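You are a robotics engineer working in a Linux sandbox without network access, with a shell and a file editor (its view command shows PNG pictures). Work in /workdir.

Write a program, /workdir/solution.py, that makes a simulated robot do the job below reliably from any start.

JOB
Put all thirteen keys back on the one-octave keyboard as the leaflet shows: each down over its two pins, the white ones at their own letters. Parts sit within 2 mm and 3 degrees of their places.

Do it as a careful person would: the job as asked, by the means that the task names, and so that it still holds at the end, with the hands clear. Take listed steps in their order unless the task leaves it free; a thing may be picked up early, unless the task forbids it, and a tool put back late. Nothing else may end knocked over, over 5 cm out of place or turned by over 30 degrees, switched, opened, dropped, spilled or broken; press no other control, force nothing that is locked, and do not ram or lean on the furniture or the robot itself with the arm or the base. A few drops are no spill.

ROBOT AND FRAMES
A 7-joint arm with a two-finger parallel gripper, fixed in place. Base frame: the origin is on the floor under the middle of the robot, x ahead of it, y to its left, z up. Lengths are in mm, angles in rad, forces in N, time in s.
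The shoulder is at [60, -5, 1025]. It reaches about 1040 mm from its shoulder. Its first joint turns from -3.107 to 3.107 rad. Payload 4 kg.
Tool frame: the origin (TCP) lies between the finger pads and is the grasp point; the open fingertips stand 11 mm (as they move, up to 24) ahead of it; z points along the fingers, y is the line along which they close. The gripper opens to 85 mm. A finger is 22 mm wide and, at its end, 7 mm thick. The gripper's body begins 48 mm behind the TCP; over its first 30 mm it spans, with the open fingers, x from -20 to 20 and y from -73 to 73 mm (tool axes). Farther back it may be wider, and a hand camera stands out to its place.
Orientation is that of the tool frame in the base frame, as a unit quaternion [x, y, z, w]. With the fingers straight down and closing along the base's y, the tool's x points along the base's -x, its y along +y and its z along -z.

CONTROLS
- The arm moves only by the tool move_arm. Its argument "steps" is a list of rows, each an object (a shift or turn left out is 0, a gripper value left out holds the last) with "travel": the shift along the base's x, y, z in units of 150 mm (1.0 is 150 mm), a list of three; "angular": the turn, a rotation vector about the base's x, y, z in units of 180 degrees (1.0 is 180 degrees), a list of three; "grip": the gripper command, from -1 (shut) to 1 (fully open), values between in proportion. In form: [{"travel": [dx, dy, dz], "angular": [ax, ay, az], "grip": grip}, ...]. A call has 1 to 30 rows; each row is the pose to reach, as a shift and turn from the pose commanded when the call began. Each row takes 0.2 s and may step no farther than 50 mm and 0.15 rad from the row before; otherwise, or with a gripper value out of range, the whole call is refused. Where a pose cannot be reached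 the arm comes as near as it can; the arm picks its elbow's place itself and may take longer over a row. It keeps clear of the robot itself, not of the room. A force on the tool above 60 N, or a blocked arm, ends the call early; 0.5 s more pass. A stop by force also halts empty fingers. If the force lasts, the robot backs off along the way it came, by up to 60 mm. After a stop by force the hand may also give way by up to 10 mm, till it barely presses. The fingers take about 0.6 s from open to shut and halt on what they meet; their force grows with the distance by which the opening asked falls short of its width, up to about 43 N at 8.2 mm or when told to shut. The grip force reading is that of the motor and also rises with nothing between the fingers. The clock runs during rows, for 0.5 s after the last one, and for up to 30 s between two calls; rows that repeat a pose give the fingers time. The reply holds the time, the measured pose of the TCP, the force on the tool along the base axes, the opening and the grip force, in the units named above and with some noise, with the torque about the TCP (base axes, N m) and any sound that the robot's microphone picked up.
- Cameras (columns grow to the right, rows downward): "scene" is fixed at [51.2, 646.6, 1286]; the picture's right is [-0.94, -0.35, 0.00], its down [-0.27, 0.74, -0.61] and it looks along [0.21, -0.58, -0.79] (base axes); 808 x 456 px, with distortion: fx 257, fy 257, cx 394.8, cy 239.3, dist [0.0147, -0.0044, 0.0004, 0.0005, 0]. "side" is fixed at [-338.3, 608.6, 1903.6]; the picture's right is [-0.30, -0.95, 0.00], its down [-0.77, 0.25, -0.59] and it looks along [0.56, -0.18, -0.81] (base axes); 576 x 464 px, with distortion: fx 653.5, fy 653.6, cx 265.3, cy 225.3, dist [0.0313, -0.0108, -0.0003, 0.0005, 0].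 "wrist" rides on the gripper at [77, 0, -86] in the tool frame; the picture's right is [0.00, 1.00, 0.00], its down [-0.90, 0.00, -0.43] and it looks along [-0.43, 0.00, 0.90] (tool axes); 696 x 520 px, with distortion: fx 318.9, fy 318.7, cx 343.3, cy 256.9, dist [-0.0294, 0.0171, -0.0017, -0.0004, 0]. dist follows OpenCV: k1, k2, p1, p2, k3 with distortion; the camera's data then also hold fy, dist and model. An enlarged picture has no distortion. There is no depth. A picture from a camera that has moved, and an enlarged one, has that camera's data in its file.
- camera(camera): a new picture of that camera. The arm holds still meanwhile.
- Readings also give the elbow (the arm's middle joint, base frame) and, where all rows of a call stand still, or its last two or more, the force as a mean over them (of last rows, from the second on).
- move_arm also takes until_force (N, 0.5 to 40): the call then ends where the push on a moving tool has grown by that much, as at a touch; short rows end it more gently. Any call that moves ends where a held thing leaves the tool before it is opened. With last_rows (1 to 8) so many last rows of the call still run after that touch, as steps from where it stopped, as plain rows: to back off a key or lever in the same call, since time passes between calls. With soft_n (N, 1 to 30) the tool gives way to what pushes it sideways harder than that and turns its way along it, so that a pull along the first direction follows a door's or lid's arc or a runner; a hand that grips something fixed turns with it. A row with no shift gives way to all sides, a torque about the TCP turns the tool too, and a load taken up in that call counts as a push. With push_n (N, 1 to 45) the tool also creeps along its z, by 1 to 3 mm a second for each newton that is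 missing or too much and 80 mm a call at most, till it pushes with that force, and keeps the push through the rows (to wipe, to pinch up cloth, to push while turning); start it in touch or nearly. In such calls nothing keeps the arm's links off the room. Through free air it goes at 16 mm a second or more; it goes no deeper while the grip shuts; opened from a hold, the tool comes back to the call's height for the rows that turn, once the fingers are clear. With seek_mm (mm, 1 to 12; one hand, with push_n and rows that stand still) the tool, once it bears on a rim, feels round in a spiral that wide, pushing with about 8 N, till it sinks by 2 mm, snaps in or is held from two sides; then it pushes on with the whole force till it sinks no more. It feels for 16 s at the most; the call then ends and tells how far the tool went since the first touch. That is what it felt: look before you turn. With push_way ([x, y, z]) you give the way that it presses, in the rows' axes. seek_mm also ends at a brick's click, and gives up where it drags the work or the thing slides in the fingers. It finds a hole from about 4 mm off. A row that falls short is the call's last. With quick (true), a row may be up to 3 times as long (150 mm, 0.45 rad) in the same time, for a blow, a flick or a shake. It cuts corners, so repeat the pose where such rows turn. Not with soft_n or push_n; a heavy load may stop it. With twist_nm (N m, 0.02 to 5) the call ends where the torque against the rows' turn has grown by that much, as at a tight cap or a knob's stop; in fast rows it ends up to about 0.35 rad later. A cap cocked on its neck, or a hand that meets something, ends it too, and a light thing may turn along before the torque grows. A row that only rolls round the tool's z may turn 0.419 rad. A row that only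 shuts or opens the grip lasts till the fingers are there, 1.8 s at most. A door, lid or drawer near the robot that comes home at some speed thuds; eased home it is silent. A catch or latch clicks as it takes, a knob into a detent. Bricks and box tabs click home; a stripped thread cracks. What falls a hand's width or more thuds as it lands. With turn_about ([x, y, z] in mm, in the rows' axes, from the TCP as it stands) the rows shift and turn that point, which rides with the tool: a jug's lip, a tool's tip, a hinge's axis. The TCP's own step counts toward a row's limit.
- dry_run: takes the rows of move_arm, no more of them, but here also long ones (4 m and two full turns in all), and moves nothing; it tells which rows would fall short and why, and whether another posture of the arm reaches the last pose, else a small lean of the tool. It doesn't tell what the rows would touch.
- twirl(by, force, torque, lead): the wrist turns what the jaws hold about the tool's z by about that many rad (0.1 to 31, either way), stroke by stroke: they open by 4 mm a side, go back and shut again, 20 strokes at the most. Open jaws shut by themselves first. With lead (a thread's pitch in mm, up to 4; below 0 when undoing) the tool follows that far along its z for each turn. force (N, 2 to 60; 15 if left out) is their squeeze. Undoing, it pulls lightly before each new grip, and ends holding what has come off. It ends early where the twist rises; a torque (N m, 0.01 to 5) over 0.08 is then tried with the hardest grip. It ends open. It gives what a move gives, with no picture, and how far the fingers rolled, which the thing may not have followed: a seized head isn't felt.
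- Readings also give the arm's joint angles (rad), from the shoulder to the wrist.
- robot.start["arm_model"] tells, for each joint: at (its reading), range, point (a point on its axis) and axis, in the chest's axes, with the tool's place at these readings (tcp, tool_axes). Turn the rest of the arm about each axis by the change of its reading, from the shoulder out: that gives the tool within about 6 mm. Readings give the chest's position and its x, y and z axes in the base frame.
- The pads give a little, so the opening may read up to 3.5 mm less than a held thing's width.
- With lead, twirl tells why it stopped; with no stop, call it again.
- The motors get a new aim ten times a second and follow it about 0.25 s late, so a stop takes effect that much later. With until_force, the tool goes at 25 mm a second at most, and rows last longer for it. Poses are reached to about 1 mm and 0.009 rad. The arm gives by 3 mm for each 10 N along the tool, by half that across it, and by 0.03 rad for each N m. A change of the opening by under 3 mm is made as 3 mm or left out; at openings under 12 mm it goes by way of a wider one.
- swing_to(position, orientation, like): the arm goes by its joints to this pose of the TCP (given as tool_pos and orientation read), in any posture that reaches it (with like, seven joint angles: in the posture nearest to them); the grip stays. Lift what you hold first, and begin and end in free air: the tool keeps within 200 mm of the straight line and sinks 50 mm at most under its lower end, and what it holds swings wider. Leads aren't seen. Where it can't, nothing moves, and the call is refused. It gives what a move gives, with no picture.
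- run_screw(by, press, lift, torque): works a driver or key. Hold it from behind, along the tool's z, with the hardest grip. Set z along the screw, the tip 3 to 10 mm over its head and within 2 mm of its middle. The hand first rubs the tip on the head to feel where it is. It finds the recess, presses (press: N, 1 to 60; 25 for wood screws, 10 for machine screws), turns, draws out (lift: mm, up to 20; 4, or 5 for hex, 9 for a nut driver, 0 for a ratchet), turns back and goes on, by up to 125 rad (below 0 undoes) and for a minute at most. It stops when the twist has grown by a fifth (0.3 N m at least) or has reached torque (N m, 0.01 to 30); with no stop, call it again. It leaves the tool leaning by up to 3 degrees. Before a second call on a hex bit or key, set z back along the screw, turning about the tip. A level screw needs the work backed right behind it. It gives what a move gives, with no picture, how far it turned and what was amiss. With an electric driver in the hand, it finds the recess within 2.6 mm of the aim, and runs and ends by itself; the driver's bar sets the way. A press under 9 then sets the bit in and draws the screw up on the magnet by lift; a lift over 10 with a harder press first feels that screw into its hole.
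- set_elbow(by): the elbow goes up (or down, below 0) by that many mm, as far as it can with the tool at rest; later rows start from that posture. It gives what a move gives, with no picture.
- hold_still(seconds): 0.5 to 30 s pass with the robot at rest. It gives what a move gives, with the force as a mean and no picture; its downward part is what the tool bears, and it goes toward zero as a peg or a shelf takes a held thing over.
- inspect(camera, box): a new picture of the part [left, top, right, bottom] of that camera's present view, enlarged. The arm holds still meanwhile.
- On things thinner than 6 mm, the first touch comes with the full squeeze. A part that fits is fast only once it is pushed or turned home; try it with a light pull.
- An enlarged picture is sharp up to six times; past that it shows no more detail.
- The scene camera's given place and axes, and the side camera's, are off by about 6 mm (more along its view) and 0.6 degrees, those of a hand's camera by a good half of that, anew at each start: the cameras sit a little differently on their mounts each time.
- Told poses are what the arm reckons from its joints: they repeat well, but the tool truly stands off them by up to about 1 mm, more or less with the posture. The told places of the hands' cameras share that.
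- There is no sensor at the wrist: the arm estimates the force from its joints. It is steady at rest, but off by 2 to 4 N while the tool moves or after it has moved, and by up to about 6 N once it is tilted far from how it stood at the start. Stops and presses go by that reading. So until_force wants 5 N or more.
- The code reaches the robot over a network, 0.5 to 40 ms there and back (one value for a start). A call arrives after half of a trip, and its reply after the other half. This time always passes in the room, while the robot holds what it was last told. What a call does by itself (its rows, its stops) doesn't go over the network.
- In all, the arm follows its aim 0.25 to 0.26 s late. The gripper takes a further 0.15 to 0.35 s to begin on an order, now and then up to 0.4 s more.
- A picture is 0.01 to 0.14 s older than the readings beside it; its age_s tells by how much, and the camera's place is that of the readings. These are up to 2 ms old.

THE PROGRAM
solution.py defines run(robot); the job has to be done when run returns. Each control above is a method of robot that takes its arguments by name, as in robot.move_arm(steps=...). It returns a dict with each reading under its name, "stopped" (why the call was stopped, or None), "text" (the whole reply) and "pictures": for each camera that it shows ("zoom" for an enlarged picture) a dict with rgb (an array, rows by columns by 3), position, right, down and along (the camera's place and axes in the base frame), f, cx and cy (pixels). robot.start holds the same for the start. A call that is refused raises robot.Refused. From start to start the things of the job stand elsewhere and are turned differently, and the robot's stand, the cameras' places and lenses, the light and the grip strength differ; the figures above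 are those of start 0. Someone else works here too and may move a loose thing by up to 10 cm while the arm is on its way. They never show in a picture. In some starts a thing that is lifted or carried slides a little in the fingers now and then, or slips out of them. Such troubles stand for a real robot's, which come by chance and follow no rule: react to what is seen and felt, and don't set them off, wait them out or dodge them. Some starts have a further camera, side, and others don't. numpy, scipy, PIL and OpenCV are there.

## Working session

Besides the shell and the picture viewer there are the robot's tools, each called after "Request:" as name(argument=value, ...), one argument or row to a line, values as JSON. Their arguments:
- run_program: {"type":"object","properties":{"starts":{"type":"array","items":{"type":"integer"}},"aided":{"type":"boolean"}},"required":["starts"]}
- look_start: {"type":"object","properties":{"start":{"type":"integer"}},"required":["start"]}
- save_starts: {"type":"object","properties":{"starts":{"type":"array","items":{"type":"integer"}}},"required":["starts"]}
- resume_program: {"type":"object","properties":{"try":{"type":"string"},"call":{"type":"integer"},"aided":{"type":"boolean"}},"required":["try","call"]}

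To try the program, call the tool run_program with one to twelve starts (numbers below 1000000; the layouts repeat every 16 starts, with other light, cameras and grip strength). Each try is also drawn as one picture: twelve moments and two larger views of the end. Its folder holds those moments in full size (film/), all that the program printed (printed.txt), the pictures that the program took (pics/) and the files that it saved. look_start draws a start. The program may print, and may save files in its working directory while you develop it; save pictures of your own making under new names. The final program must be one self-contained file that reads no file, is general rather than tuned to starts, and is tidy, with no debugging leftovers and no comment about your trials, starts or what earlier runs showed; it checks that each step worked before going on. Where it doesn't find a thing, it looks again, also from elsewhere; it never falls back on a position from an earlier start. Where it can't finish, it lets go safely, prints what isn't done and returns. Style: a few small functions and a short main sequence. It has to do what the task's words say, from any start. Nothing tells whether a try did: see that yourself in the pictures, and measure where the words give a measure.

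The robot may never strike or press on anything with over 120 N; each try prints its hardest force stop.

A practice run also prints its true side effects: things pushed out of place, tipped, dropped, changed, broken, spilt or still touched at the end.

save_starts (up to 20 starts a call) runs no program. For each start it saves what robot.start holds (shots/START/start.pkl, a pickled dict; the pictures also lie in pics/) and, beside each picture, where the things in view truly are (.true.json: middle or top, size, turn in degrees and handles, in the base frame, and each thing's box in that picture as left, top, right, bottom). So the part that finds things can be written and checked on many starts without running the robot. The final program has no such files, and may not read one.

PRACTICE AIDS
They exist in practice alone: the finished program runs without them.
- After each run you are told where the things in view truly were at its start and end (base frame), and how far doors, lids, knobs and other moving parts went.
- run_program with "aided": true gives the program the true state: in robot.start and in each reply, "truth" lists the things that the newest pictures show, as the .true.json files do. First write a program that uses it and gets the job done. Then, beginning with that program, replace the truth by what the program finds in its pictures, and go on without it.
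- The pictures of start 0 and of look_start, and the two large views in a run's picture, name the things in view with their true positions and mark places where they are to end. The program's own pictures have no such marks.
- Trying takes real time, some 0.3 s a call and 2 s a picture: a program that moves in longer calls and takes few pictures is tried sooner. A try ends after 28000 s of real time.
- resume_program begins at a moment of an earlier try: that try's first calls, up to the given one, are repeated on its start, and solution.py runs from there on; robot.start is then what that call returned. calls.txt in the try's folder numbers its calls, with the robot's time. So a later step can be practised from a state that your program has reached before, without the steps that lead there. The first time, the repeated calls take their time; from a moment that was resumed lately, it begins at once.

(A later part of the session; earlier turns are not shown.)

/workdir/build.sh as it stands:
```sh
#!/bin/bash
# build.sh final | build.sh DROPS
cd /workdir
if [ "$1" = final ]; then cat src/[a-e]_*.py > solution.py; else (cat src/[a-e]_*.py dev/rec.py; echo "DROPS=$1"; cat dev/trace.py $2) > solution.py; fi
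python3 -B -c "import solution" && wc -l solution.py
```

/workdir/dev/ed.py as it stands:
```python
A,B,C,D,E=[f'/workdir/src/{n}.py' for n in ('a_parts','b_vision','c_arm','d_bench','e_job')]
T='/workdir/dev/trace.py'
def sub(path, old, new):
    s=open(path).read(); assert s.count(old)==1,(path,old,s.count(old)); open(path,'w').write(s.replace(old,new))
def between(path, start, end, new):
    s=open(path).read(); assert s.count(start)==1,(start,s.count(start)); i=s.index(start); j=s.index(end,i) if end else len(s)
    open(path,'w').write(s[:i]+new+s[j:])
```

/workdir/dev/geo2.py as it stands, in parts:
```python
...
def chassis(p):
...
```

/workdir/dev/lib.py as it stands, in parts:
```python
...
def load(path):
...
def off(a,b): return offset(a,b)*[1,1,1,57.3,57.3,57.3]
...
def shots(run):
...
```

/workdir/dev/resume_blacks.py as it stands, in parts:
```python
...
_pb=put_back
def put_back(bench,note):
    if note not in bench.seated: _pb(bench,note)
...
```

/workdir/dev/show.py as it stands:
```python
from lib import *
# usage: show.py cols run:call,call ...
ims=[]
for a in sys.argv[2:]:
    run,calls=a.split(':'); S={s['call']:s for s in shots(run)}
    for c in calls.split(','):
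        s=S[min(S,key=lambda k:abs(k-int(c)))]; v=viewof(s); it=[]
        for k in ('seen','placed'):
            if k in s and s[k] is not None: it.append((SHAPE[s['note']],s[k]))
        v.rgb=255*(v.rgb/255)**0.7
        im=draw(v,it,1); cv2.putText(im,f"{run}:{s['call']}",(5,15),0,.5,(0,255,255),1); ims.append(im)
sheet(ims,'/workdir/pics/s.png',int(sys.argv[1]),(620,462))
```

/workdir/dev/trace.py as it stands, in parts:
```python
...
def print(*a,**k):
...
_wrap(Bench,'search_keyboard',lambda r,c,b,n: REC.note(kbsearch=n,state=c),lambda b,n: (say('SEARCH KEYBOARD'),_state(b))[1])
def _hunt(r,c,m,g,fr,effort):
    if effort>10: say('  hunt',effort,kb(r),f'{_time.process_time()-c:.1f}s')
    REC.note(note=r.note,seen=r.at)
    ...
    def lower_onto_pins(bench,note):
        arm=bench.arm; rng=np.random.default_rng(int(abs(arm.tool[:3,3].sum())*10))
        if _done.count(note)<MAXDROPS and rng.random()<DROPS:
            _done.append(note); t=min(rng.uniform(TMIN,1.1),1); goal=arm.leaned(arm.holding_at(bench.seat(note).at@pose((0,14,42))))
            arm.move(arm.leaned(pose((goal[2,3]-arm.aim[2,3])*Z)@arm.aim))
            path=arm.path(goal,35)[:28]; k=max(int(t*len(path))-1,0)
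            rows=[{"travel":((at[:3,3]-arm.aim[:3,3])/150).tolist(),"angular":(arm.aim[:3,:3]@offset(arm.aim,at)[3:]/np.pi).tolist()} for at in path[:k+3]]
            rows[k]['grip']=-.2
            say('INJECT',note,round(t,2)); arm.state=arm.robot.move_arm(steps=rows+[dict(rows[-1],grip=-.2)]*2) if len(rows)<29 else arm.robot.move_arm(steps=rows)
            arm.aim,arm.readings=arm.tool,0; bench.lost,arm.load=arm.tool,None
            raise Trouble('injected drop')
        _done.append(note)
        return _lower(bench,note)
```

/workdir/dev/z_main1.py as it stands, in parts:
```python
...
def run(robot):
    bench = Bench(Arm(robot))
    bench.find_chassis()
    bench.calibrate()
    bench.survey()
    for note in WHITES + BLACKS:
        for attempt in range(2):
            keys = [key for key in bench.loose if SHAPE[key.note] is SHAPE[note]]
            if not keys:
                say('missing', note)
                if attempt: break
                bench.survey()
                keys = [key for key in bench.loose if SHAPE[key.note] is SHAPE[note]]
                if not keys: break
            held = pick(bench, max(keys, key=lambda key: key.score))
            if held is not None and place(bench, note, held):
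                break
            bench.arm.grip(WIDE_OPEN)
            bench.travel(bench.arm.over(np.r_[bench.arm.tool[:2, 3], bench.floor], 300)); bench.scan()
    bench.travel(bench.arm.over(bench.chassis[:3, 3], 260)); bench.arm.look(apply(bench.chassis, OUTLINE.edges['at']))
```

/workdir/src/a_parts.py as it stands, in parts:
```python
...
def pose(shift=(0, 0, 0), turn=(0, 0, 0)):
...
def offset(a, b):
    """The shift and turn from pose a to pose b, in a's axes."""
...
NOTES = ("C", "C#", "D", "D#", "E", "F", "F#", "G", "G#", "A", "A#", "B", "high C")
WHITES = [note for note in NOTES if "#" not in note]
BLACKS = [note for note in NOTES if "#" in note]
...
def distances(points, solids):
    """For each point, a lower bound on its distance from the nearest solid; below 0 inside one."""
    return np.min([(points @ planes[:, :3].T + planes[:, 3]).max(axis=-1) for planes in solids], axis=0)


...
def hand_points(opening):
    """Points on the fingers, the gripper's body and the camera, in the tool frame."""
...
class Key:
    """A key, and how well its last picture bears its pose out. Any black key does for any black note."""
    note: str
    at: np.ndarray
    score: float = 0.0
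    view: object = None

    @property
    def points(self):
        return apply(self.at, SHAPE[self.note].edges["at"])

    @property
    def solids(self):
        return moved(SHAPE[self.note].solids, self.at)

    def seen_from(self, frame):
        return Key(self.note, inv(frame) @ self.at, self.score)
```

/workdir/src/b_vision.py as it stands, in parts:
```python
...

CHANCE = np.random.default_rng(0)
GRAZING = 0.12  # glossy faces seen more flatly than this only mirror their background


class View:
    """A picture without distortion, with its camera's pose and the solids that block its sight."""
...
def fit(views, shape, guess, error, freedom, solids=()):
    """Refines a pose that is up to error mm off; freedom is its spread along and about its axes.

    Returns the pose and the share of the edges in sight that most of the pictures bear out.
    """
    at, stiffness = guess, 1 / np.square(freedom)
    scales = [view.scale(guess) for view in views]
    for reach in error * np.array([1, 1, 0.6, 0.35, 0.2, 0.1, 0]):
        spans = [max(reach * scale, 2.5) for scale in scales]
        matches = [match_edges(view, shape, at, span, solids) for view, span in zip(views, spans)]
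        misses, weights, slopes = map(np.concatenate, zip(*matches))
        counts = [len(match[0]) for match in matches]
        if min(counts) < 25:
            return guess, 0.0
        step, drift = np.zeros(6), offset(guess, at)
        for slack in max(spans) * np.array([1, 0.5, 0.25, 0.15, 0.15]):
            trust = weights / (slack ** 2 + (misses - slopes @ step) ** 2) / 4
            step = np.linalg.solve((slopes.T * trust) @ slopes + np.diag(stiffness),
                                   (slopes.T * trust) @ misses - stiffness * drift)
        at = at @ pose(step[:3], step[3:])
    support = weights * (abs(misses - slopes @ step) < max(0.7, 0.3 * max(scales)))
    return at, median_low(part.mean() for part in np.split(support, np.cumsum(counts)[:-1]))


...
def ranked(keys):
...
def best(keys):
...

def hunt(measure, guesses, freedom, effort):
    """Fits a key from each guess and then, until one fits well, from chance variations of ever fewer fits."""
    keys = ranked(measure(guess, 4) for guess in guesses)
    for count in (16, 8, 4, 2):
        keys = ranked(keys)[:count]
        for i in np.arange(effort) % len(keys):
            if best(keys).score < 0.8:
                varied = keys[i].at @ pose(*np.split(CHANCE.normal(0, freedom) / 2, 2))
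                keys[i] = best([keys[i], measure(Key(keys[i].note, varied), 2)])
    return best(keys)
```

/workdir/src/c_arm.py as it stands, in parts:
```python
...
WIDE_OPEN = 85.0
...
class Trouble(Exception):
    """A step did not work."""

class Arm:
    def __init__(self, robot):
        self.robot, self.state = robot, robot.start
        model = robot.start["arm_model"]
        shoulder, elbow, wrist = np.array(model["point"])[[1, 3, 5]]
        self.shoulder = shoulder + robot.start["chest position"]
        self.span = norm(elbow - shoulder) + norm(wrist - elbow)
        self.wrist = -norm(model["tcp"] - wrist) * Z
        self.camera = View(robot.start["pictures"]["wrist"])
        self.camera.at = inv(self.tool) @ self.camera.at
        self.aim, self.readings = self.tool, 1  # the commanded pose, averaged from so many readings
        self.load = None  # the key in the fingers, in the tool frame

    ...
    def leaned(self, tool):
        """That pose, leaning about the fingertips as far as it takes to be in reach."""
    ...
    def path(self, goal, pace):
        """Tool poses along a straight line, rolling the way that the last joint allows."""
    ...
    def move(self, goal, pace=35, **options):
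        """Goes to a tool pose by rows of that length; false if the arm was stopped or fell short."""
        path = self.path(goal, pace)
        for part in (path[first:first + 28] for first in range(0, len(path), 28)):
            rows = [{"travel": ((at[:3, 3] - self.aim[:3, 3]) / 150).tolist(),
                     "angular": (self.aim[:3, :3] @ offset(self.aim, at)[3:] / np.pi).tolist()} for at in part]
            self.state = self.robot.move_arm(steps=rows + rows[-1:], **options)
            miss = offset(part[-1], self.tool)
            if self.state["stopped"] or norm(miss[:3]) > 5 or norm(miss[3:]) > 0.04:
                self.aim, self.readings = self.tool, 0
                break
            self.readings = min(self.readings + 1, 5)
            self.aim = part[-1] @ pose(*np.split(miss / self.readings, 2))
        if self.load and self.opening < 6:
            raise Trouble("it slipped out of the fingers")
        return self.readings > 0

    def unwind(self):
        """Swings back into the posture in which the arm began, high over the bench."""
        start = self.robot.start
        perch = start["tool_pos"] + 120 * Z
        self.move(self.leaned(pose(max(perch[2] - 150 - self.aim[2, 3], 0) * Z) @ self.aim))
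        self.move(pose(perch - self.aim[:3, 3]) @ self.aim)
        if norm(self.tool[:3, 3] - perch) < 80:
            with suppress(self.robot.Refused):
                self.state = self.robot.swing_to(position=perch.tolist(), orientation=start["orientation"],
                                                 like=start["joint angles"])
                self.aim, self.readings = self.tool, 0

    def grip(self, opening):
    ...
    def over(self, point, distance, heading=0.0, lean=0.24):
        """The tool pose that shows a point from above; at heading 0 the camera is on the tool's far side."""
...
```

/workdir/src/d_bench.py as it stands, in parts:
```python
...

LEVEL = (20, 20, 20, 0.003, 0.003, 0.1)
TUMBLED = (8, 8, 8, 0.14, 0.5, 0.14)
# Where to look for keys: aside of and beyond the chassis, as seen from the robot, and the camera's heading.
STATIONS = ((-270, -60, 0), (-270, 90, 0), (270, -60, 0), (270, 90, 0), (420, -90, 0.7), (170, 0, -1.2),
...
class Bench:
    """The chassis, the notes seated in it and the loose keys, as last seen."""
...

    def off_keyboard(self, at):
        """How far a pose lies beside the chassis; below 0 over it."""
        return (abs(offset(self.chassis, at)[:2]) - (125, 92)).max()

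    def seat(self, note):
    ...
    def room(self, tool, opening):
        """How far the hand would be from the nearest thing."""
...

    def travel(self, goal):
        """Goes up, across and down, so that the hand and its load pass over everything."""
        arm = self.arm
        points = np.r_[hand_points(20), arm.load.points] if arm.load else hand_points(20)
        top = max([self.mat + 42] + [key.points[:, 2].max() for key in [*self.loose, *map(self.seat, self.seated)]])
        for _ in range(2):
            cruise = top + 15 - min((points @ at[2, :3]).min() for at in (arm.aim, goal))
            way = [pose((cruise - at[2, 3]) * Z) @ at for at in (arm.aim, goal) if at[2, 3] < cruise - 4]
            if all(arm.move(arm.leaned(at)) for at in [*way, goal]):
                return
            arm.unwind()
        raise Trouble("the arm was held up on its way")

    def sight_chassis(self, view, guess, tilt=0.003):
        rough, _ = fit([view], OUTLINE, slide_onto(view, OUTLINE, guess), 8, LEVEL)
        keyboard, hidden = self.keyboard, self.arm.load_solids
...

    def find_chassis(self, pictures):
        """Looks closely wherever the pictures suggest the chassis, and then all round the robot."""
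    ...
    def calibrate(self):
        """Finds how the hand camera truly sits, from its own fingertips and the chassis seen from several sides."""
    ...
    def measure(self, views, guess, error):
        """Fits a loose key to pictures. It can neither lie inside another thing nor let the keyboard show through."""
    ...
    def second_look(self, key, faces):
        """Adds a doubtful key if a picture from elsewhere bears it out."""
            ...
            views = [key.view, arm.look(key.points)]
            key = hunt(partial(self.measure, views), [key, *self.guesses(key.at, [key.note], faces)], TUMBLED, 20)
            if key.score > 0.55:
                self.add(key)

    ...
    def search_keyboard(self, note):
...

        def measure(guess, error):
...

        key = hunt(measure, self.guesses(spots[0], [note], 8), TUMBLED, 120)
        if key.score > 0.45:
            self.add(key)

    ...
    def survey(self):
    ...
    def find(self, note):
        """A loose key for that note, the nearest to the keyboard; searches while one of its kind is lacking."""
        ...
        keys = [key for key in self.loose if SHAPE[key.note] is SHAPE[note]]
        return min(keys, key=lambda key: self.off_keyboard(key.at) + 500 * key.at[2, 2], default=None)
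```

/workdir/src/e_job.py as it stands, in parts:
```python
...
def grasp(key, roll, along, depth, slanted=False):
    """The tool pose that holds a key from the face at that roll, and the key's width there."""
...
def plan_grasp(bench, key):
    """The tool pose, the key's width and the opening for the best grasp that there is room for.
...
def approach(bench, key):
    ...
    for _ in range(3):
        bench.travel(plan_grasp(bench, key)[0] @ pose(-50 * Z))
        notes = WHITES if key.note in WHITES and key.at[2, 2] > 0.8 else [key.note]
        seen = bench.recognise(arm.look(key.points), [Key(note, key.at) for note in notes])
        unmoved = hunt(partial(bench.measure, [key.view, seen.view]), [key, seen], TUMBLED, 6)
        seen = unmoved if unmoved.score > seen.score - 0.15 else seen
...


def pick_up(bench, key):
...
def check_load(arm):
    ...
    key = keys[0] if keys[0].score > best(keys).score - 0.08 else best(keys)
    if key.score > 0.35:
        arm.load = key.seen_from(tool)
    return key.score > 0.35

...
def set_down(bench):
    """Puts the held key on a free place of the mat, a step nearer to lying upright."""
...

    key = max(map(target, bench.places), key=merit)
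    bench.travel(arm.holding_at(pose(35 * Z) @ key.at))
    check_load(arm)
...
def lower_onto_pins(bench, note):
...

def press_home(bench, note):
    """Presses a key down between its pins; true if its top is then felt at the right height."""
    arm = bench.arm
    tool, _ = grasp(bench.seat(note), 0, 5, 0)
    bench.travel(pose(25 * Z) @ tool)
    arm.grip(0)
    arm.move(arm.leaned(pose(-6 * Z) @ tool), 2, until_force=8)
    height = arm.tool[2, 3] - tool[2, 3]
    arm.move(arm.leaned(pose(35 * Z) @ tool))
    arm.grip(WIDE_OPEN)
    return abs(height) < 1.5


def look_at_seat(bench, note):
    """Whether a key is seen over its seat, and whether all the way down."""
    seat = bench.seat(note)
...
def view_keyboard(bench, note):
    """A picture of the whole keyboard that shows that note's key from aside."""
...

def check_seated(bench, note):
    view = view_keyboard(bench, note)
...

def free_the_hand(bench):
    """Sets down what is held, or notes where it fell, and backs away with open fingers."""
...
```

```bash
cd /workdir; grep -v "recognise\| chassis \|# move" runs/013_start122/log.txt | sed 's/ yaw / y/;s/ pitch / p/;s/ roll / r/' | cut -c1-110 | grep -v "let go\|injected drop" | tail -n +6
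```

```text
[28] add A# 0.89 [456.9 584.2 760.9] y-45.1 p-1.3 r0.6 err 0
[30] hover A# 0.71 [456.8 584.5 761.8] y-44.8 p0.0 r0.5 err 1
[35] picked 11.5 30.7 0.77 [ 0.06 -0.73 -1.04 -1.   -0.01 -0.06]
[36] INJECT C# 0.72
[40] SEARCH KEYBOARD
[45]   hunt 120 C# 0.80 [471.6 526.3 792.5] y-42.1 p8.0 r-0.8 err 1 13.3s
[45] add C# 0.80 [471.6 526.3 792.5] y-42.1 p8.0 r-0.8 err 1
[47] hover C# 0.87 [471.9 526.2 793.6] y-42.2 p7.9 r-0.6 err 1
[52] picked 11.5 30.5 0.82 [ 0.05  0.03  0.29  0.13 -0.01 -0.09]
[53] INJECT C# 0.88
[57] SEARCH KEYBOARD
[62]   hunt 120 C# 0.66 [465.1 519.5 782.5] y133.5 p-6.6 r90.4 err 1 19.5s
[62] add C# 0.66 [465.1 519.5 782.5] y133.5 p-6.6 r90.4 err 1
[64] hover C# 0.62 [465.2 519.2 783.5] y133.0 p-8.5 r91.3 err 1
[69] picked 30.0 30.3 0.59 [-2.75  0.02  0.25 -0.14  0.01  2.8 ]
[73] held C# True 0.62 [-1.49 -0.21  0.18 -0.12 -0.04  3.17]
[78] SETDOWN C# 0.00 [316.2 514.3 754.7] y134.8 p0.2 r90.3 err 3 [ 0.76  0.94 -0.7   1.36  0.69  1.03  2.33]
[82] hover C# 0.54 [316.5 513.4 753.8] y134.5 p2.2 r95.4 err 2
[87] picked 30.4 30.4 0.58 [ 0.96 -0.87  0.09  0.27 -0.01  0.2 ]
[91] held C# True 0.66 [ 1.59 -0.66 -0.06 -0.02 -0.02 -1.47]
[96] SETDOWN C# 0.00 [282.7 546.6 790. ] y-39.8 p90.0 r63.5 err 1 [2.06 0.84 0.63 1.92 0.98 0.37 0.97]
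[98] hover C# 0.54 [281.1 546.4 790.3] y-61.0 p90.0 r82.5 err 1
[103] picked 11.5 30.9 0.48 [-0.27 -0.54  1.5   3.11 -0.01  0.  ]
[108] held C# True 0.57 [-0.23 11.23 -8.58 16.29  0.03 -0.02]
[113] SETDOWN C# 0.00 [591.  238.7 761.1] y135.1 p0.0 r-0.2 err 13 [ 0.59  1.13  0.76  2.34  0.75 -1.64 -0.43]
[116] UNWIND [ 0.59  1.13  0.76  2.34  0.75 -1.64 -0.43] [ 0.86  0.51  0.04  0.83 -0.02  1.8  -0.04]
[118] hover C# 0.50 [589.9 238.3 761.9] y135.4 p-0.4 r-0.0 err 14
[123] picked 11.5 30.7 0.37 [ 0.22  0.28  1.82 -6.18  0.09  0.04]
[127] held C# True 0.53 [ 0.35 -2.07  1.44 -2.47  0.08  0.13]
[133] held C# True 0.57 [-0.17 -4.77 -5.51  5.6  -0.05  0.17]
[139] held C# True 0.47 [-0.09  2.34  2.42  2.74  0.06  0.25]
[145] held C# True 0.52 [ 0.08 -2.24 -2.17 -2.37  0.03 -0.05]
[151] held C# True 0.51 [-0.05  1.18  1.36  1.17  0.02  0.03]
[157] held C# True 0.51 [-0.07  1.76  1.89  1.63  0.01  0.06]
[159] PRINT C#: it does not go onto its pins
[163] held C# True 0.47 [ 0.15 -3.07 -3.14 -2.61  0.01 -0.08]
[168] SETDOWN C# 0.00 [591.  238.7 762.2] y-44.9 p0.1 r0.0 err 10 [ 0.42  0.91 -0.04  1.13  0.07  1.17  0.3 ]
[170] PRINT C#: it is no longer where it was seen
[173] SEARCH KEYBOARD
[178]   hunt 120 C# -0.02 [479.7 376.7 820.5] y62.0 p-18.2 r47.1 err 99 21.1s
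[181] add A# 0.99 [584.3 232.6 761.7] y134.6 p-1.4 r-0.1 err 1
[183] hover A# 0.92 [584.3 232.5 761.7] y134.5 p-0.2 r-0.0 err 1
[188] picked 11.5 30.9 0.9 [-0.01 -0.18 -0.27  0.13 -0.03 -0.06]
[192] held A# True 0.82 [-0.03  0.13  0.22  0.68 -0.03 -0.01]
[200] placed C# True True 0.71 [ 0.26 -0.55 -0.19  0.15  0.01 -0.05]
[202] hover C# 0.86 [707.7 333.3 761.2] y-44.9 p0.1 r-0.3 err 0
[207] picked 11.5 30.7 0.84 [ 0.03  0.56  0.84  0.   -0.04 -0.08]
[208] INJECT D# 0.78
[212] SEARCH KEYBOARD
[217]   hunt 120 D# 0.80 [564.9 425.8 795. ] y-41.3 p11.0 r-18.3 err 0 15.3s
[217] add D# 0.80 [564.9 425.8 795. ] y-41.3 p11.0 r-18.3 err 0
[219] hover D# 0.89 [564.8 426.1 795.8] y-41.2 p11.0 r-19.0 err 1
[224] picked 11.5 31.0 0.91 [ 0.33 -0.24 -0.97  0.28  0.1   0.13]
[225] INJECT D# 0.67
[229] SEARCH KEYBOARD
[234]   hunt 120 D# 0.49 [529.4 452.9 800.4] y-43.0 p0.3 r-0.0 err 2 24.3s
[234] add D# 0.49 [529.4 452.9 800.4] y-43.0 p0.3 r-0.0 err 2
[236] hover D# 0.75 [529.9 452.5 800. ] y-42.4 p0.3 r-2.4 err 1
[241] picked 11.5 31.0 0.77 [ 0.13  0.05 -0.21 -0.29  0.18  0.55]
[245] held D# True 0.89 [0.14 0.16 0.05 0.12 0.18 0.49]
[253] placed D# True True 0.79 [ 0.09 -0.26 -0.18 -0.02 -0.38 -0.05]
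[255] hover F# 0.80 [413.6 626.  759.5] y-44.9 p-2.9 r0.4 err 2
[260] picked 11.5 30.8 0.76 [-0.15  0.47  1.51  2.25 -0.01 -0.01]
[261] INJECT F# 0.77
[265] SEARCH KEYBOARD
[270]   hunt 120 F# 0.74 [496.7 505.6 798.3] y-46.3 p0.2 r-0.7 err 1 22.2s
[270] add F# 0.74 [496.7 505.6 798.3] y-46.3 p0.2 r-0.7 err 1
[272] hover F# 0.64 [497.1 505.6 799.8] y-46.4 p1.4 r-0.2 err 1
[277] picked 11.5 31.2 0.81 [-0.01  0.31  0.43 -0.86  0.05  0.13]
[278] INJECT F# 1
[282] SEARCH KEYBOARD
[287]   hunt 120 F# 0.45 [554.3 422.1 791.4] y130.7 p-1.1 r-92.3 err 2 25.3s
[329]   hunt 20 A# 0.18 [835.1 465.8 764. ] y124.1 p-6.7 r-173.2 err 99 3.0s
[347]   hunt 20 A# 0.28 [ 675.6 -129.5  753.7] y-44.6 p0.2 r141.3 err 99 2.9s
[349]   hunt 20 A# 0.36 [769.8 473.5 745.5] y43.5 p-0.1 r105.2 err 99 2.6s
[351]   hunt 20 A# 0.27 [854.2  35.1 759. ] y-44.8 p-0.3 r177.1 err 99 2.9s
[353]   hunt 20 A# 0.31 [591.3 289.1 759.6] y-44.9 p-0.1 r162.0 err 99 3.1s
[363]   hunt 20 A# 0.31 [588.3 286.8 759.7] y-44.9 p-0.2 r162.8 err 99 3.5s
[365]   hunt 20 A# 0.34 [969.4 158.5 751.2] y-44.8 p-0.1 r169.5 err 99 2.8s
[367]   hunt 20 A# 0.29 [813.2 598.9 760.2] y-137.2 p1.1 r148.2 err 99 2.5s
[369]   hunt 20 A# 0.36 [684.8 597.5 761.4] y37.7 p6.3 r162.0 err 99 2.8s
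[384] hover D# 0.89 [753.7 287.3 761.6] y-44.9 p-0.1 r-0.2 err 1
[389] picked 11.5 31.0 0.77 [0.4  0.09 0.43 0.13 0.15 0.34]
[393] held D# True 0.68 [ 0.41 -0.41 -0.34 -0.49  0.16  0.36]
[398] UNWIND [ 0.68  0.88 -0.1   1.16  0.09  1.01 -0.  ] [ 0.86  0.52  0.05  0.81 -0.03  1.82 -0.04]
[402] held D# True 0.74 [-0.09  0.53  0.79  0.38  0.12  0.27]
[407] UNWIND [ 0.76  0.87  0.06  1.16 -0.05  1.02  0.07] [ 0.85  0.51  0.04  0.82 -0.02  1.81 -0.04]
[411] held D# True 0.79 [0.   0.08 0.1  0.08 0.08 0.09]
[416] UNWIND [ 0.76  0.88  0.05  1.16 -0.05  1.02  0.07] [ 0.85  0.51  0.03  0.82 -0.01  1.81 -0.04]
[420] held D# True 0.81 [-0.03 -0.03 -0.05 -0.05  0.08  0.03]
[425] UNWIND [ 0.76  0.88  0.04  1.15 -0.04  1.02  0.06] [ 0.85  0.52  0.02  0.81 -0.    1.81 -0.05]
[429] held D# True 0.8 [-0.02 -0.02 -0.02 -0.03  0.07 -0.01]
[434] UNWIND [ 0.75  0.88  0.04  1.15 -0.03  1.02  0.06] [ 0.86  0.51  0.05  0.82 -0.02  1.81 -0.04]
[438] held D# True 0.76 [-0.03  0.01  0.04 -0.07  0.06  0.  ]
[439] PRINT F#: it does not go onto its pins
```

```bash
cd /workdir; grep "# move" runs/013_start122/log.txt | cut -c1-170 | head -20; python3 dev/joints.py 013_start122 393 399 | cut -c1-200; cd dev; python3 show.py 3 013_start122:64,82,91,127,287,402
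```

```text
[129]    # move_arm ["stopped in row 8: the force on the tool changed by as much as was asked; the commanded pose now lies on the row's line, as far along as the tool got
[135]    # move_arm ["stopped in row 8: the force on the tool changed by as much as was asked; the commanded pose now lies on the row's line, as far along as the tool got
[141]    # move_arm ["stopped in row 6: the force on the tool changed by as much as was asked; the commanded pose now lies on the row's line, as far along as the tool got
[147]    # move_arm ["stopped in row 8: the force on the tool changed by as much as was asked; the commanded pose now lies on the row's line, as far along as the tool got
[153]    # move_arm ["stopped in row 7: the force on the tool changed by as much as was asked; the commanded pose now lies on the row's line, as far along as the tool got
394 move_arm 6 [529.5 429.3 831.4] x [0.71 0.7  0.11] z [ 0.07  0.08 -0.99] [ 0.69  0.9  -0.1   1.17  0.09  0.97 -0.01] 11.5 [-1.9  3.4  3.9]
395 move_arm 2 [531.5 424.6 846.8] x [0.7 0.7 0.1] z [ 0.08  0.07 -0.99] [ 0.68  0.88 -0.1   1.16  0.09  1.01 -0.  ] 11.5 [ 0.4  0.2 -0.6]
396 move_arm 6 [ 531.6  424.6 1007.3] x [0.7 0.7 0.1] z [ 0.08  0.07 -0.99] [ 0.69  0.76 -0.11  0.86  0.08  1.42  0.01] 11.5 [ 0.9 -0.9 -0.8]
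397 move_arm 7 [ 401.5  380.8 1156.2] x [0.7 0.7 0.1] z [ 0.08  0.07 -0.99] [ 0.77  0.42 -0.13  0.97  0.07  1.65 -0.1 ] 11.5 [ 0.2 -0.7 -2. ]
398 swing_to 0 [ 401.8  381.2 1156.4] x [ 0.71  0.71 -0.  ] z [-0. -0. -1.] [ 0.86  0.52  0.05  0.81 -0.03  1.82 -0.04] 11.5 [ 0.4  0.2 -1.6]
399 move_arm 11 [541.6 434.5 854.6] x [0.7  0.71 0.1 ] z [ 0.08  0.07 -0.99] [ 0.75  0.9   0.03  1.08 -0.03  1.06  0.07] 11.5 [ 0.5 -1.4 -0.7]
```

View /workdir/pics/s.png

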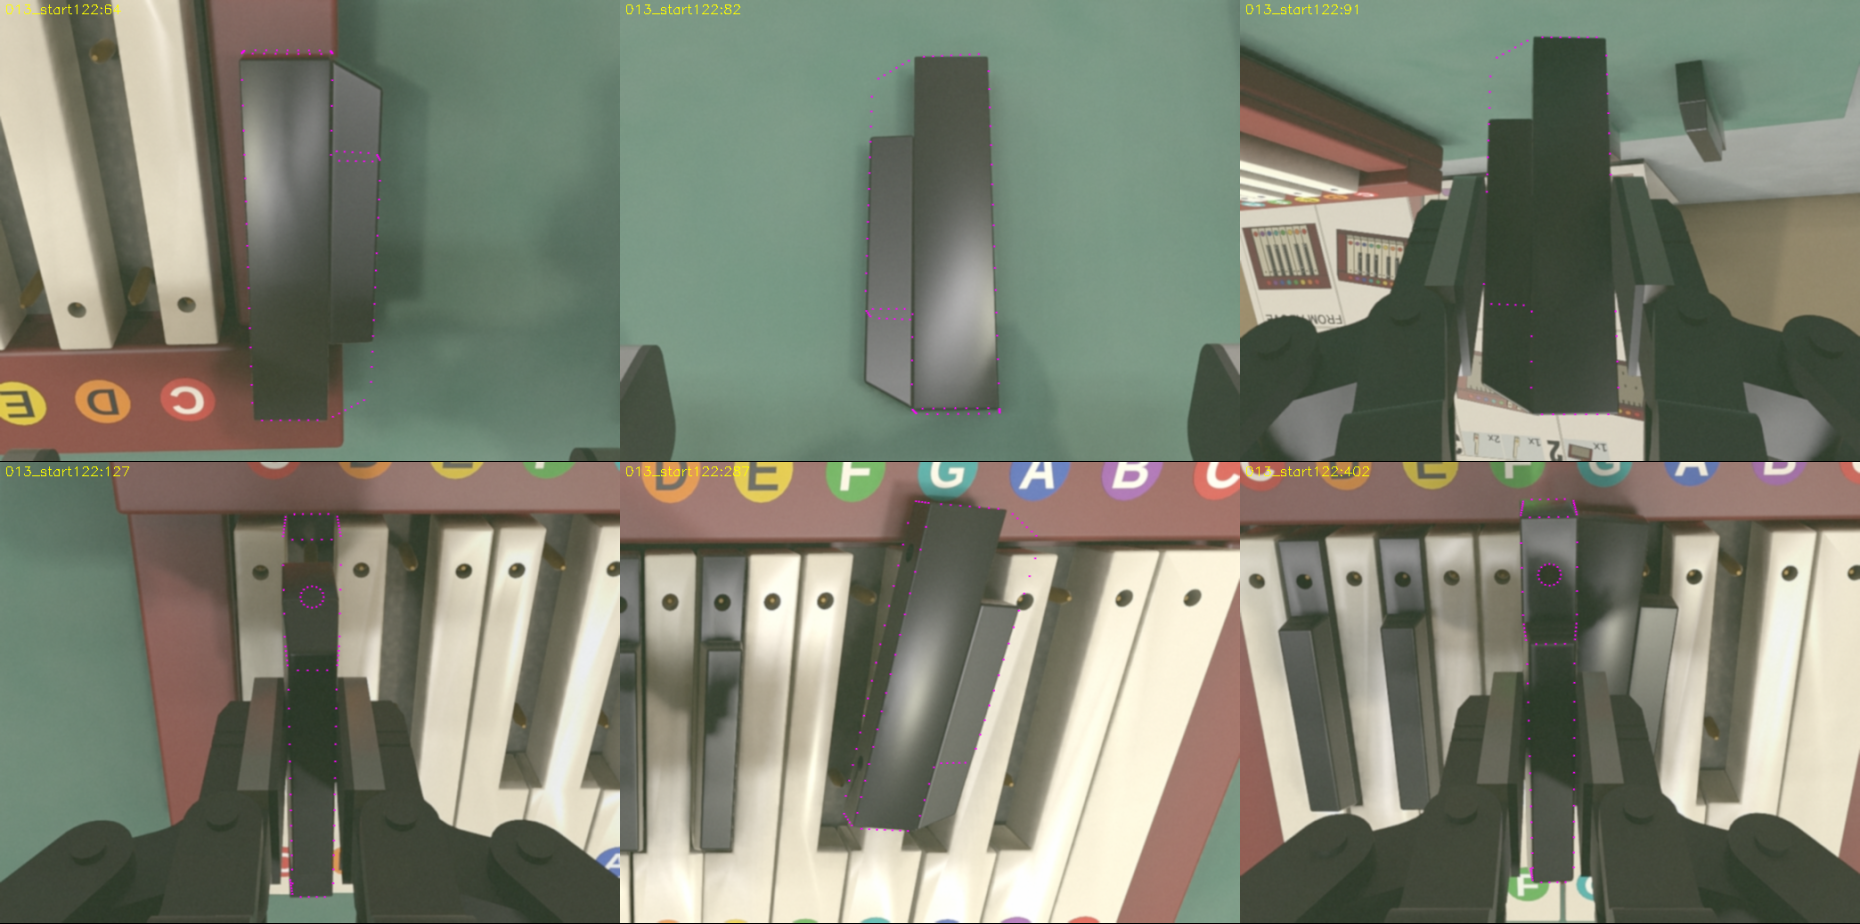

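```bash
cd /workdir/dev; cat > txt.py <<'E'
import pickle,sys,numpy as np
f=open(f'/workdir/runs/{sys.argv[1]}/rec.pkl','rb'); a,b=int(sys.argv[2]),int(sys.argv[3]); i=-1
while True:
    n,kw,o=pickle.load(f)
    if n=='note': continue
    i+=1
    if a<=i<=b: print(i,n,{k:(v if k!='steps' else (len(v),(np.array(v[-1].get('travel',0))*150).round(1).tolist())) for k,v in kw.items()},o.get('stopped'),[l for l in o['text'].split('\n') if l[:5] not in ('orien','momen','joint','elbow','chest','gripp','finge')])
    if i>b: break
E
python3 txt.py 013_start122 391 395; python3 txt.py 013_start122 403 404;  python3 txt.py 013_start122 128 131
```

```text
391 move_arm {'steps': (9, [-208.9, 147.6, -3.0])} None ['clock: 1121.4', 'tool_pos: [541.8, 433.5, 847.7]', 'ft_force: [0.6, -0.2, 0.3]']
392 inspect {'camera': 'wrist', 'box': [0, 0, 696, 520]} None ['0.98 times; it has an f, cx and cy of its own']
393 inspect {'camera': 'wrist', 'box': [180, 182, 509, 428]} None ['2.08 times; it has an f, cx and cy of its own']
394 move_arm {'steps': (6, [-10.0, -9.2, -19.7]), 'until_force': 10} None ['clock: 1123.5', 'tool_pos: [529.5, 429.3, 831.4]', 'ft_force: [-1.9, 3.4, 3.9]']
395 move_arm {'steps': (2, [0.0, 0.0, 19.5])} None ['clock: 1124.4', 'tool_pos: [531.5, 424.6, 846.8]', 'ft_force: [0.4, 0.2, -0.6]']
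403 move_arm {'steps': (7, [-10.1, -9.8, -21.1]), 'until_force': 10} None ['clock: 1135.1', 'tool_pos: [528.2, 429.5, 830.6]', 'ft_force: [-2.5, 3.3, 3.6]']
404 move_arm {'steps': (2, [0.0, 0.0, 19.5])} None ['clock: 1136.0', 'tool_pos: [531.0, 423.6, 846.0]', 'ft_force: [0.2, -0.7, -0.9]']
128 move_arm {'steps': (6, [-9.0, -8.7, -21.3]), 'until_force': 10} None ['clock: 661.8', 'tool_pos: [485.4, 476.2, 827.1]', 'ft_force: [2.1, -0.1, 1.3]']
129 move_arm {'steps': (10, [-0.1, -0.1, -17.2]), 'until_force': 10} stopped in row 8: the force on the tool changed by as much as was asked; the commanded pose now lies on the row's line, as far along as the tool got ['clock: 663.8', 'tool_pos: [485.8, 476.7, 823.0]', 'ft_force: [1.6, -0.7, 1.1]', "stopped in row 8: the force on the tool changed by as much as was asked; the commanded pose now lies on the row's line, as far along as the tool got"]
130 move_arm {'steps': (2, [0.0, 0.0, 17.9])} None ['clock: 664.7', 'tool_pos: [485.4, 476.2, 840.6]', 'ft_force: [0.2, -1.4, 0.2]']
131 move_arm {'steps': (2, [9.6, 9.6, 5.4])} None ['clock: 665.6', 'tool_pos: [495.2, 485.8, 846.7]', 'ft_force: [0.8, -1.5, -0.5]']
```

```bash
cd /workdir/dev; cat > t2.py <<'E'
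from lib import *
S=shots('013_start122'); M=[inv(s['tool'])@View(s['pic']).at for s in S]
D=np.array([off(M[0],m) for m in M]); print(D.mean(0),D.std(0),abs(D-D.mean(0)).max(0))
print([(s['call'],d[:3].round(1).tolist()) for s,d in zip(S,D-np.median(D,0)) if norm(d[:3])>0.5][:30])
E
python3 t2.py
```

```text
[-0.02  0.51  0.17  0.01  0.07  0.05] [0.45 0.46 0.42 0.06 0.06 0.06] [1.09 1.73 1.14 0.14 0.25 0.14]
[(4, [-0.5, -0.0, 0.2]), (5, [-0.5, -0.1, 0.2]), (6, [-0.5, -0.1, 0.2]), (7, [-0.5, -0.1, 0.2]), (8, [-0.5, -0.1, 0.2]), (11, [0.1, 0.4, -0.4]), (12, [0.1, 0.4, -0.3]), (13, [0.1, 0.4, -0.3]), (14, [0.1, 0.4, -0.3]), (15, [0.1, 0.4, -0.3]), (17, [0.5, -0.0, 0.2]), (18, [1.1, 0.1, 0.1]), (19, [1.1, 0.1, 0.1]), (20, [1.1, 0.1, 0.1]), (21, [1.1, 0.1, 0.1]), (22, [1.1, 0.1, 0.1]), (23, [1.1, 0.1, 0.1]), (27, [0.9, 0.2, -0.3]), (28, [1.0, 0.3, -0.2]), (30, [0.5, -0.2, -0.4]), (43, [-0.7, 0.0, 0.6]), (60, [-0.2, -0.3, -0.6]), (64, [-0.1, 1.0, 0.5]), (69, [-0.2, 0.6, 0.4]), (73, [-0.5, 1.6, 0.3]), (78, [-0.1, 1.1, 0.5]), (82, [-0.0, 1.0, 0.3]), (87, [0.1, 1.0, 0.4]), (98, [-1.0, -0.4, -0.7]), (103, [-0.7, -0.0, -1.0])]
```

```bash
cd /workdir/dev; cat > t2.py <<'E'
from lib import *
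S=shots('013_start122'); M=[inv(s['tool'])@View(s['pic']).at for s in S]
D=np.array([off(M[0],m) for m in M]); D-=np.median(D,0)
for s,d in zip(S,D):
    if 126<=s['call']<=157 or s['call'] in (42,43,59,60,175,176,214,215,231,232): print(s['call'],s['tool'][:3,3],d)
E
python3 t2.py
```

```text
42 [570.6 364.5 885.6] [-0.1  -0.38 -0.18  0.05 -0.04 -0.06]
43 [570.6 364.5 885.6] [-0.66  0.04  0.58  0.   -0.02 -0.05]
59 [570.  364.1 884.7] [ 0.09 -0.26 -0.42  0.05 -0.01 -0.07]
60 [570.  364.1 884.7] [-0.19 -0.34 -0.57  0.05  0.03 -0.06]
126 [494.6 484.8 847.1] [-0.02  0.   -0.42 -0.04  0.01  0.01]
127 [494.6 484.8 847.1] [-0.16  0.09 -0.94 -0.01  0.05 -0.04]
132 [495.2 485.8 846.7] [-0.04 -0.17 -0.18  0.   -0.   -0.02]
133 [495.2 485.8 846.7] [-0.18 -0.25  0.01 -0.01  0.01 -0.02]
138 [499.6 490.6 850.7] [-0.02 -0.42 -0.53  0.03  0.11 -0.03]
139 [499.6 490.6 850.7] [-0.02 -0.47 -0.44  0.02  0.11 -0.03]
144 [498.8 489.8 848.2] [ 0.1  -0.22 -0.41  0.11  0.01 -0.09]
145 [498.8 489.8 848.2] [ 0.17 -0.18 -0.62  0.13  0.01 -0.09]
150 [500.5 490.1 850.1] [-0.01 -0.19 -0.18  0.03  0.07 -0.08]
151 [500.5 490.1 850.1] [ 0.06 -0.13 -0.14  0.01  0.07 -0.07]
156 [499.7 490.4 849.4] [-0.16 -0.33 -0.62 -0.    0.09  0.  ]
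157 [499.7 490.4 849.4] [-0.16 -0.26 -0.46 -0.01  0.09  0.  ]
175 [570.1 365.4 885.2] [-0.03 -0.04 -0.16 -0.02  0.1  -0.08]
176 [570.1 365.4 885.2] [ 0.18  0.07  0.11 -0.03  0.07 -0.08]
214 [570.1 365.3 885.9] [ 0.03 -0.32 -0.05  0.05  0.01 -0.13]
215 [570.1 365.3 885.9] [-0.18 -0.34 -0.17  0.04  0.04 -0.14]
231 [570.2 365.4 886.5] [-0.07 -0.45 -0.11 -0.04  0.06  0.01]
232 [570.2 365.4 886.5] [ 0.07 -0.62  0.58 -0.06  0.08  0.01]
```

```bash
cd /workdir/dev; python3 - <<'EOF'
from ed import *
between(B,'def hunt(',None,'''def hunt(measure, guesses, effort):
    """Fits a key from each guess and then, until one fits well, from half turns and chance variations of the best fits."""
    keys = [measure(guess, 4) for guess in guesses]
    for count in (16, 8, 4, 2, 2):
        leader = best(keys)
        keys += [measure(Key(leader.note, leader.at @ pose(turn=np.pi * axis)), 3) for axis in (X, Y, Z)]
        keys = ranked(keys)[:count]
        if keys[0].score > 0.8:
            break
        for i in np.arange(effort) % len(keys):
            varied = keys[i].at @ pose(*np.split(CHANCE.normal(0, TUMBLED) / 2, 2))
            keys[i] = best([keys[i], measure(Key(keys[i].note, varied), 2)])
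    return best(keys)
''')
sub(D,'''LEVEL = (20, 20, 20, 0.003, 0.003, 0.1)
TUMBLED = (8, 8, 8, 0.14, 0.5, 0.14)
''','')
sub(B,'''CHANCE = np.random.default_rng(0)
''','''CHANCE = np.random.default_rng(0)
# The freedom of a fit: how far a pose may be off along and about its own axes.
LEVEL = (20, 20, 20, 0.003, 0.003, 0.1)
TUMBLED = (8, 8, 8, 0.14, 0.5, 0.14)
''')
sub(B,'Refines a pose that is up to error mm off; freedom is its spread along and about its axes.','Refines a pose that is up to error mm off.')
sub(D,'faces)], TUMBLED, 20)','faces)], 12)')
sub(D,'''8), TUMBLED, 120)
        if key.score > 0.45:''','''8), 96)
        if key.score > 0.35:''')
sub(E,'[key, seen], TUMBLED, 6)','[key, seen], 4)')
sub(A,'''    return np.min([(points @ planes[:, :3].T + planes[:, 3]).max(axis=-1) for planes in solids], axis=0)''',
'''    return np.min([(points @ planes[:, :3].T + planes[:, 3]).max(axis=-1) for planes in solids], axis=0, initial=np.inf)''')
between(C,'''            miss = offset(part[-1], self.tool)''','''    def unwind''','''            miss = offset(part[-1], self.tool)
            self.readings = min(self.readings + 1, 5) if norm(miss[:3]) < 1.8 and not self.state["stopped"] else 1
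            self.aim = part[-1] @ pose(*np.split(miss / self.readings, 2))
            if self.load and self.opening < 6:
                raise Trouble("it slipped out of the fingers")
            if self.state["stopped"] or norm(miss[:3]) > 5 or norm(miss[3:]) > 0.04:
                return False
        return True

''')
sub(C,'self.aim, self.readings = self.tool, 0','self.aim, self.readings = self.tool, 1')
between(D,'    def travel(self, goal):','    def sight_chassis','''    def travel(self, goal, keys=()):
        """Goes up, across and down, so that the hand and its load pass over all that is known and those keys."""
        arm = self.arm
        points = np.r_[hand_points(20), arm.load.points] if arm.load else hand_points(20)
        tops = [key.points[:, 2].max() for key in [*keys, *self.loose, *map(self.seat, self.seated)]]
        for attempt in range(3):
            cruise = max([self.mat + 42, *tops]) + 15 - min((points @ at[2, :3]).min() for at in arm.path(goal, 35))
            way = [pose((cruise - at[2, 3]) * Z) @ at for at in (arm.aim, goal) if at[2, 3] < cruise - 4]
            if all(arm.move(arm.leaned(at)) for at in [*way, goal]):
                return
            if attempt or arm.state["stopped"]:
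                arm.unwind()
        raise Trouble("the arm was held up on its way")

''')
sub(E,'bench.travel(plan_grasp(bench, key)[0] @ pose(-50 * Z))','bench.travel(plan_grasp(bench, key)[0] @ pose(-50 * Z), [key])')
sub(D,'''    def off_keyboard(self, at):''','''    @property
    def to_do(self):
        return [note for note in WHITES + BLACKS if note not in self.seated]

    def off_keyboard(self, at):''')
sub(E,'''    key = max(map(target, bench.places), key=merit)
''','''    if not bench.places:
        raise Trouble("no place is known to set it down")
    key = max(map(target, bench.places), key=merit)
''')
between(E,'def press_home','def look_at_seat','''def press_home(bench, note):
    """Presses a key down; true if its top is then felt at the right height."""
    arm = bench.arm
    spots = [grasp(bench.seat(note), 0, along, 0)[0] for along in (5, -40)]
    tool = max(spots, key=lambda spot: min(bench.room(pose(3 * Z) @ spot, 0), 2))
    bench.travel(pose(35 * Z) @ tool)
    arm.grip(0)
    arm.move(arm.leaned(pose(-8 * Z) @ tool), 2, until_force=8)
    height = arm.tool[2, 3] - tool[2, 3]
    arm.move(arm.leaned(pose(45 * Z) @ tool))
    arm.grip(WIDE_OPEN)
    return abs(height) < 1.5


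''')
between(E,'def check_seated','def free_the_hand','''def is_seated(bench, note):
    view_keyboard(bench, note)
    there, down = look_at_seat(bench, note)
    return down or there and press_home(bench, note)


''')
between(E,'def put_back',None,'''def fit_one(bench, note):
    """Takes a key for that note a step on: nearer to upright, or into its seat."""
    arm = bench.arm
    if arm.wrist_flipped:
        arm.unwind()
    pick_up(bench, bench.find(note))
    if arm.load.at[2, 2] > -0.85:
        return set_down(bench)
    lower_onto_pins(bench, note)
    if not is_seated(bench, note):
        raise Trouble("it did not come down in its seat")
    bench.seated.append(note)
    bench.earlier, bench.lost = view_keyboard(bench, note), None


def put_back(bench, note):
    """Works on one note until its key is seen in its seat."""
    for _ in range(16):
        if note in bench.seated:
            return
        try:
            fit_one(bench, note)
        except Trouble as trouble:
            print(f"{note}: {trouble}")
            free_the_hand(bench)
            if isinstance(trouble, Missing):
                return


def get_bearings(bench):
    for _ in range(3):
        bench.find_chassis(bench.arm.robot.start["pictures"].values())
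        if bench.calibrate():
            return bench.survey()
    raise Trouble("the pictures of the chassis do not agree")


def look_it_over(bench):
    """Checks that each key is still in its seat, and takes the hand away."""
    bench.seated = [note for note in NOTES if note in bench.seated and is_seated(bench, note)]
    bench.travel(bench.arm.over(bench.chassis[:3, 3], 300))


def run(robot):
    bench = Bench(Arm(robot))
    try:
        get_bearings(bench)
        for _ in range(2):
            for note in bench.to_do:
                put_back(bench, note)
            look_it_over(bench)
            if not bench.to_do:
                break
    except (Trouble, robot.Refused) as trouble:
        print(f"Stopped: {trouble}")
        free_the_hand(bench)
    print(f"Not done: {', '.join(bench.to_do)}" if bench.to_do else "All thirteen keys are in their seats.")
''')
sub(C,'''class Arm:''','''class Missing(Trouble):
    """A key was not found in a search of the whole bench."""


class Arm:''')
sub(D,'''        return min(keys, key=lambda key: self.off_keyboard(key.at) + 500 * key.at[2, 2], default=None)''','''        if not keys:
            raise Missing("no key for it is to be seen")
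        return min(keys, key=lambda key: self.off_keyboard(key.at) + 500 * key.at[2, 2])''')
sub(T,'def _hunt(r,c,m,g,fr,effort)','def _hunt(r,c,m,g,effort)')
sub(T,'arm.aim,arm.readings=arm.tool,0','arm.aim,arm.readings=arm.tool,1')
EOF
cat > odd.py <<'E'
import sys,re,glob
def nums(s): return [float(x) for x in re.findall(r'-?\d+\.\d*(?:e-?\d+)?',s)]
for d in sorted(glob.glob('/workdir/runs/'+sys.argv[1])):
    print('==',d.split('/')[-1]); lo={}
    for l in open(d+'/log.txt'):
        l=l.rstrip(); b=l[l.index(']')+1:].strip(); w=b.split()[0]; n=nums(b); show=True
        if w in('sight','recognise','let','mount'): show=b.startswith('mount False')
        elif w=='rms': show=n[0]>.5; lo['rms']=n[0]
        elif w in('add','hover'): show=n[0]<.65; lo[w]=min(lo.get(w,1),n[0])
        elif w=='picked': show=n[2]<.6; lo[w]=min(lo.get(w,1),n[2]); lo['grip']=n[1]
        elif w=='chassis': show='False' in b or max(map(abs,n[1:]))>1; lo[w]=min(lo.get(w,1),n[0])
        elif w=='held': show=n[0]<.6 or max(map(abs,n[1:]))>3; lo[w]=min(lo.get(w,1),n[0])
        elif w=='placed': show='False' in b or n[0]<.58; lo[w]=min(lo.get(w,1),n[0])
        elif w=='hunt': show=n[0]>.45 or ' 96 ' in b
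        elif w=='#': l=l[:75]
        if 'injected drop' in b: show=False
        if show: print(re.sub(' +',' ',l).replace(' yaw ',' y').replace(' pitch ',' p').replace(' roll ',' r')[:100])
    print('  min',lo)
E
cd ..; ./build.sh 0
```

```text
1249 solution.py
```

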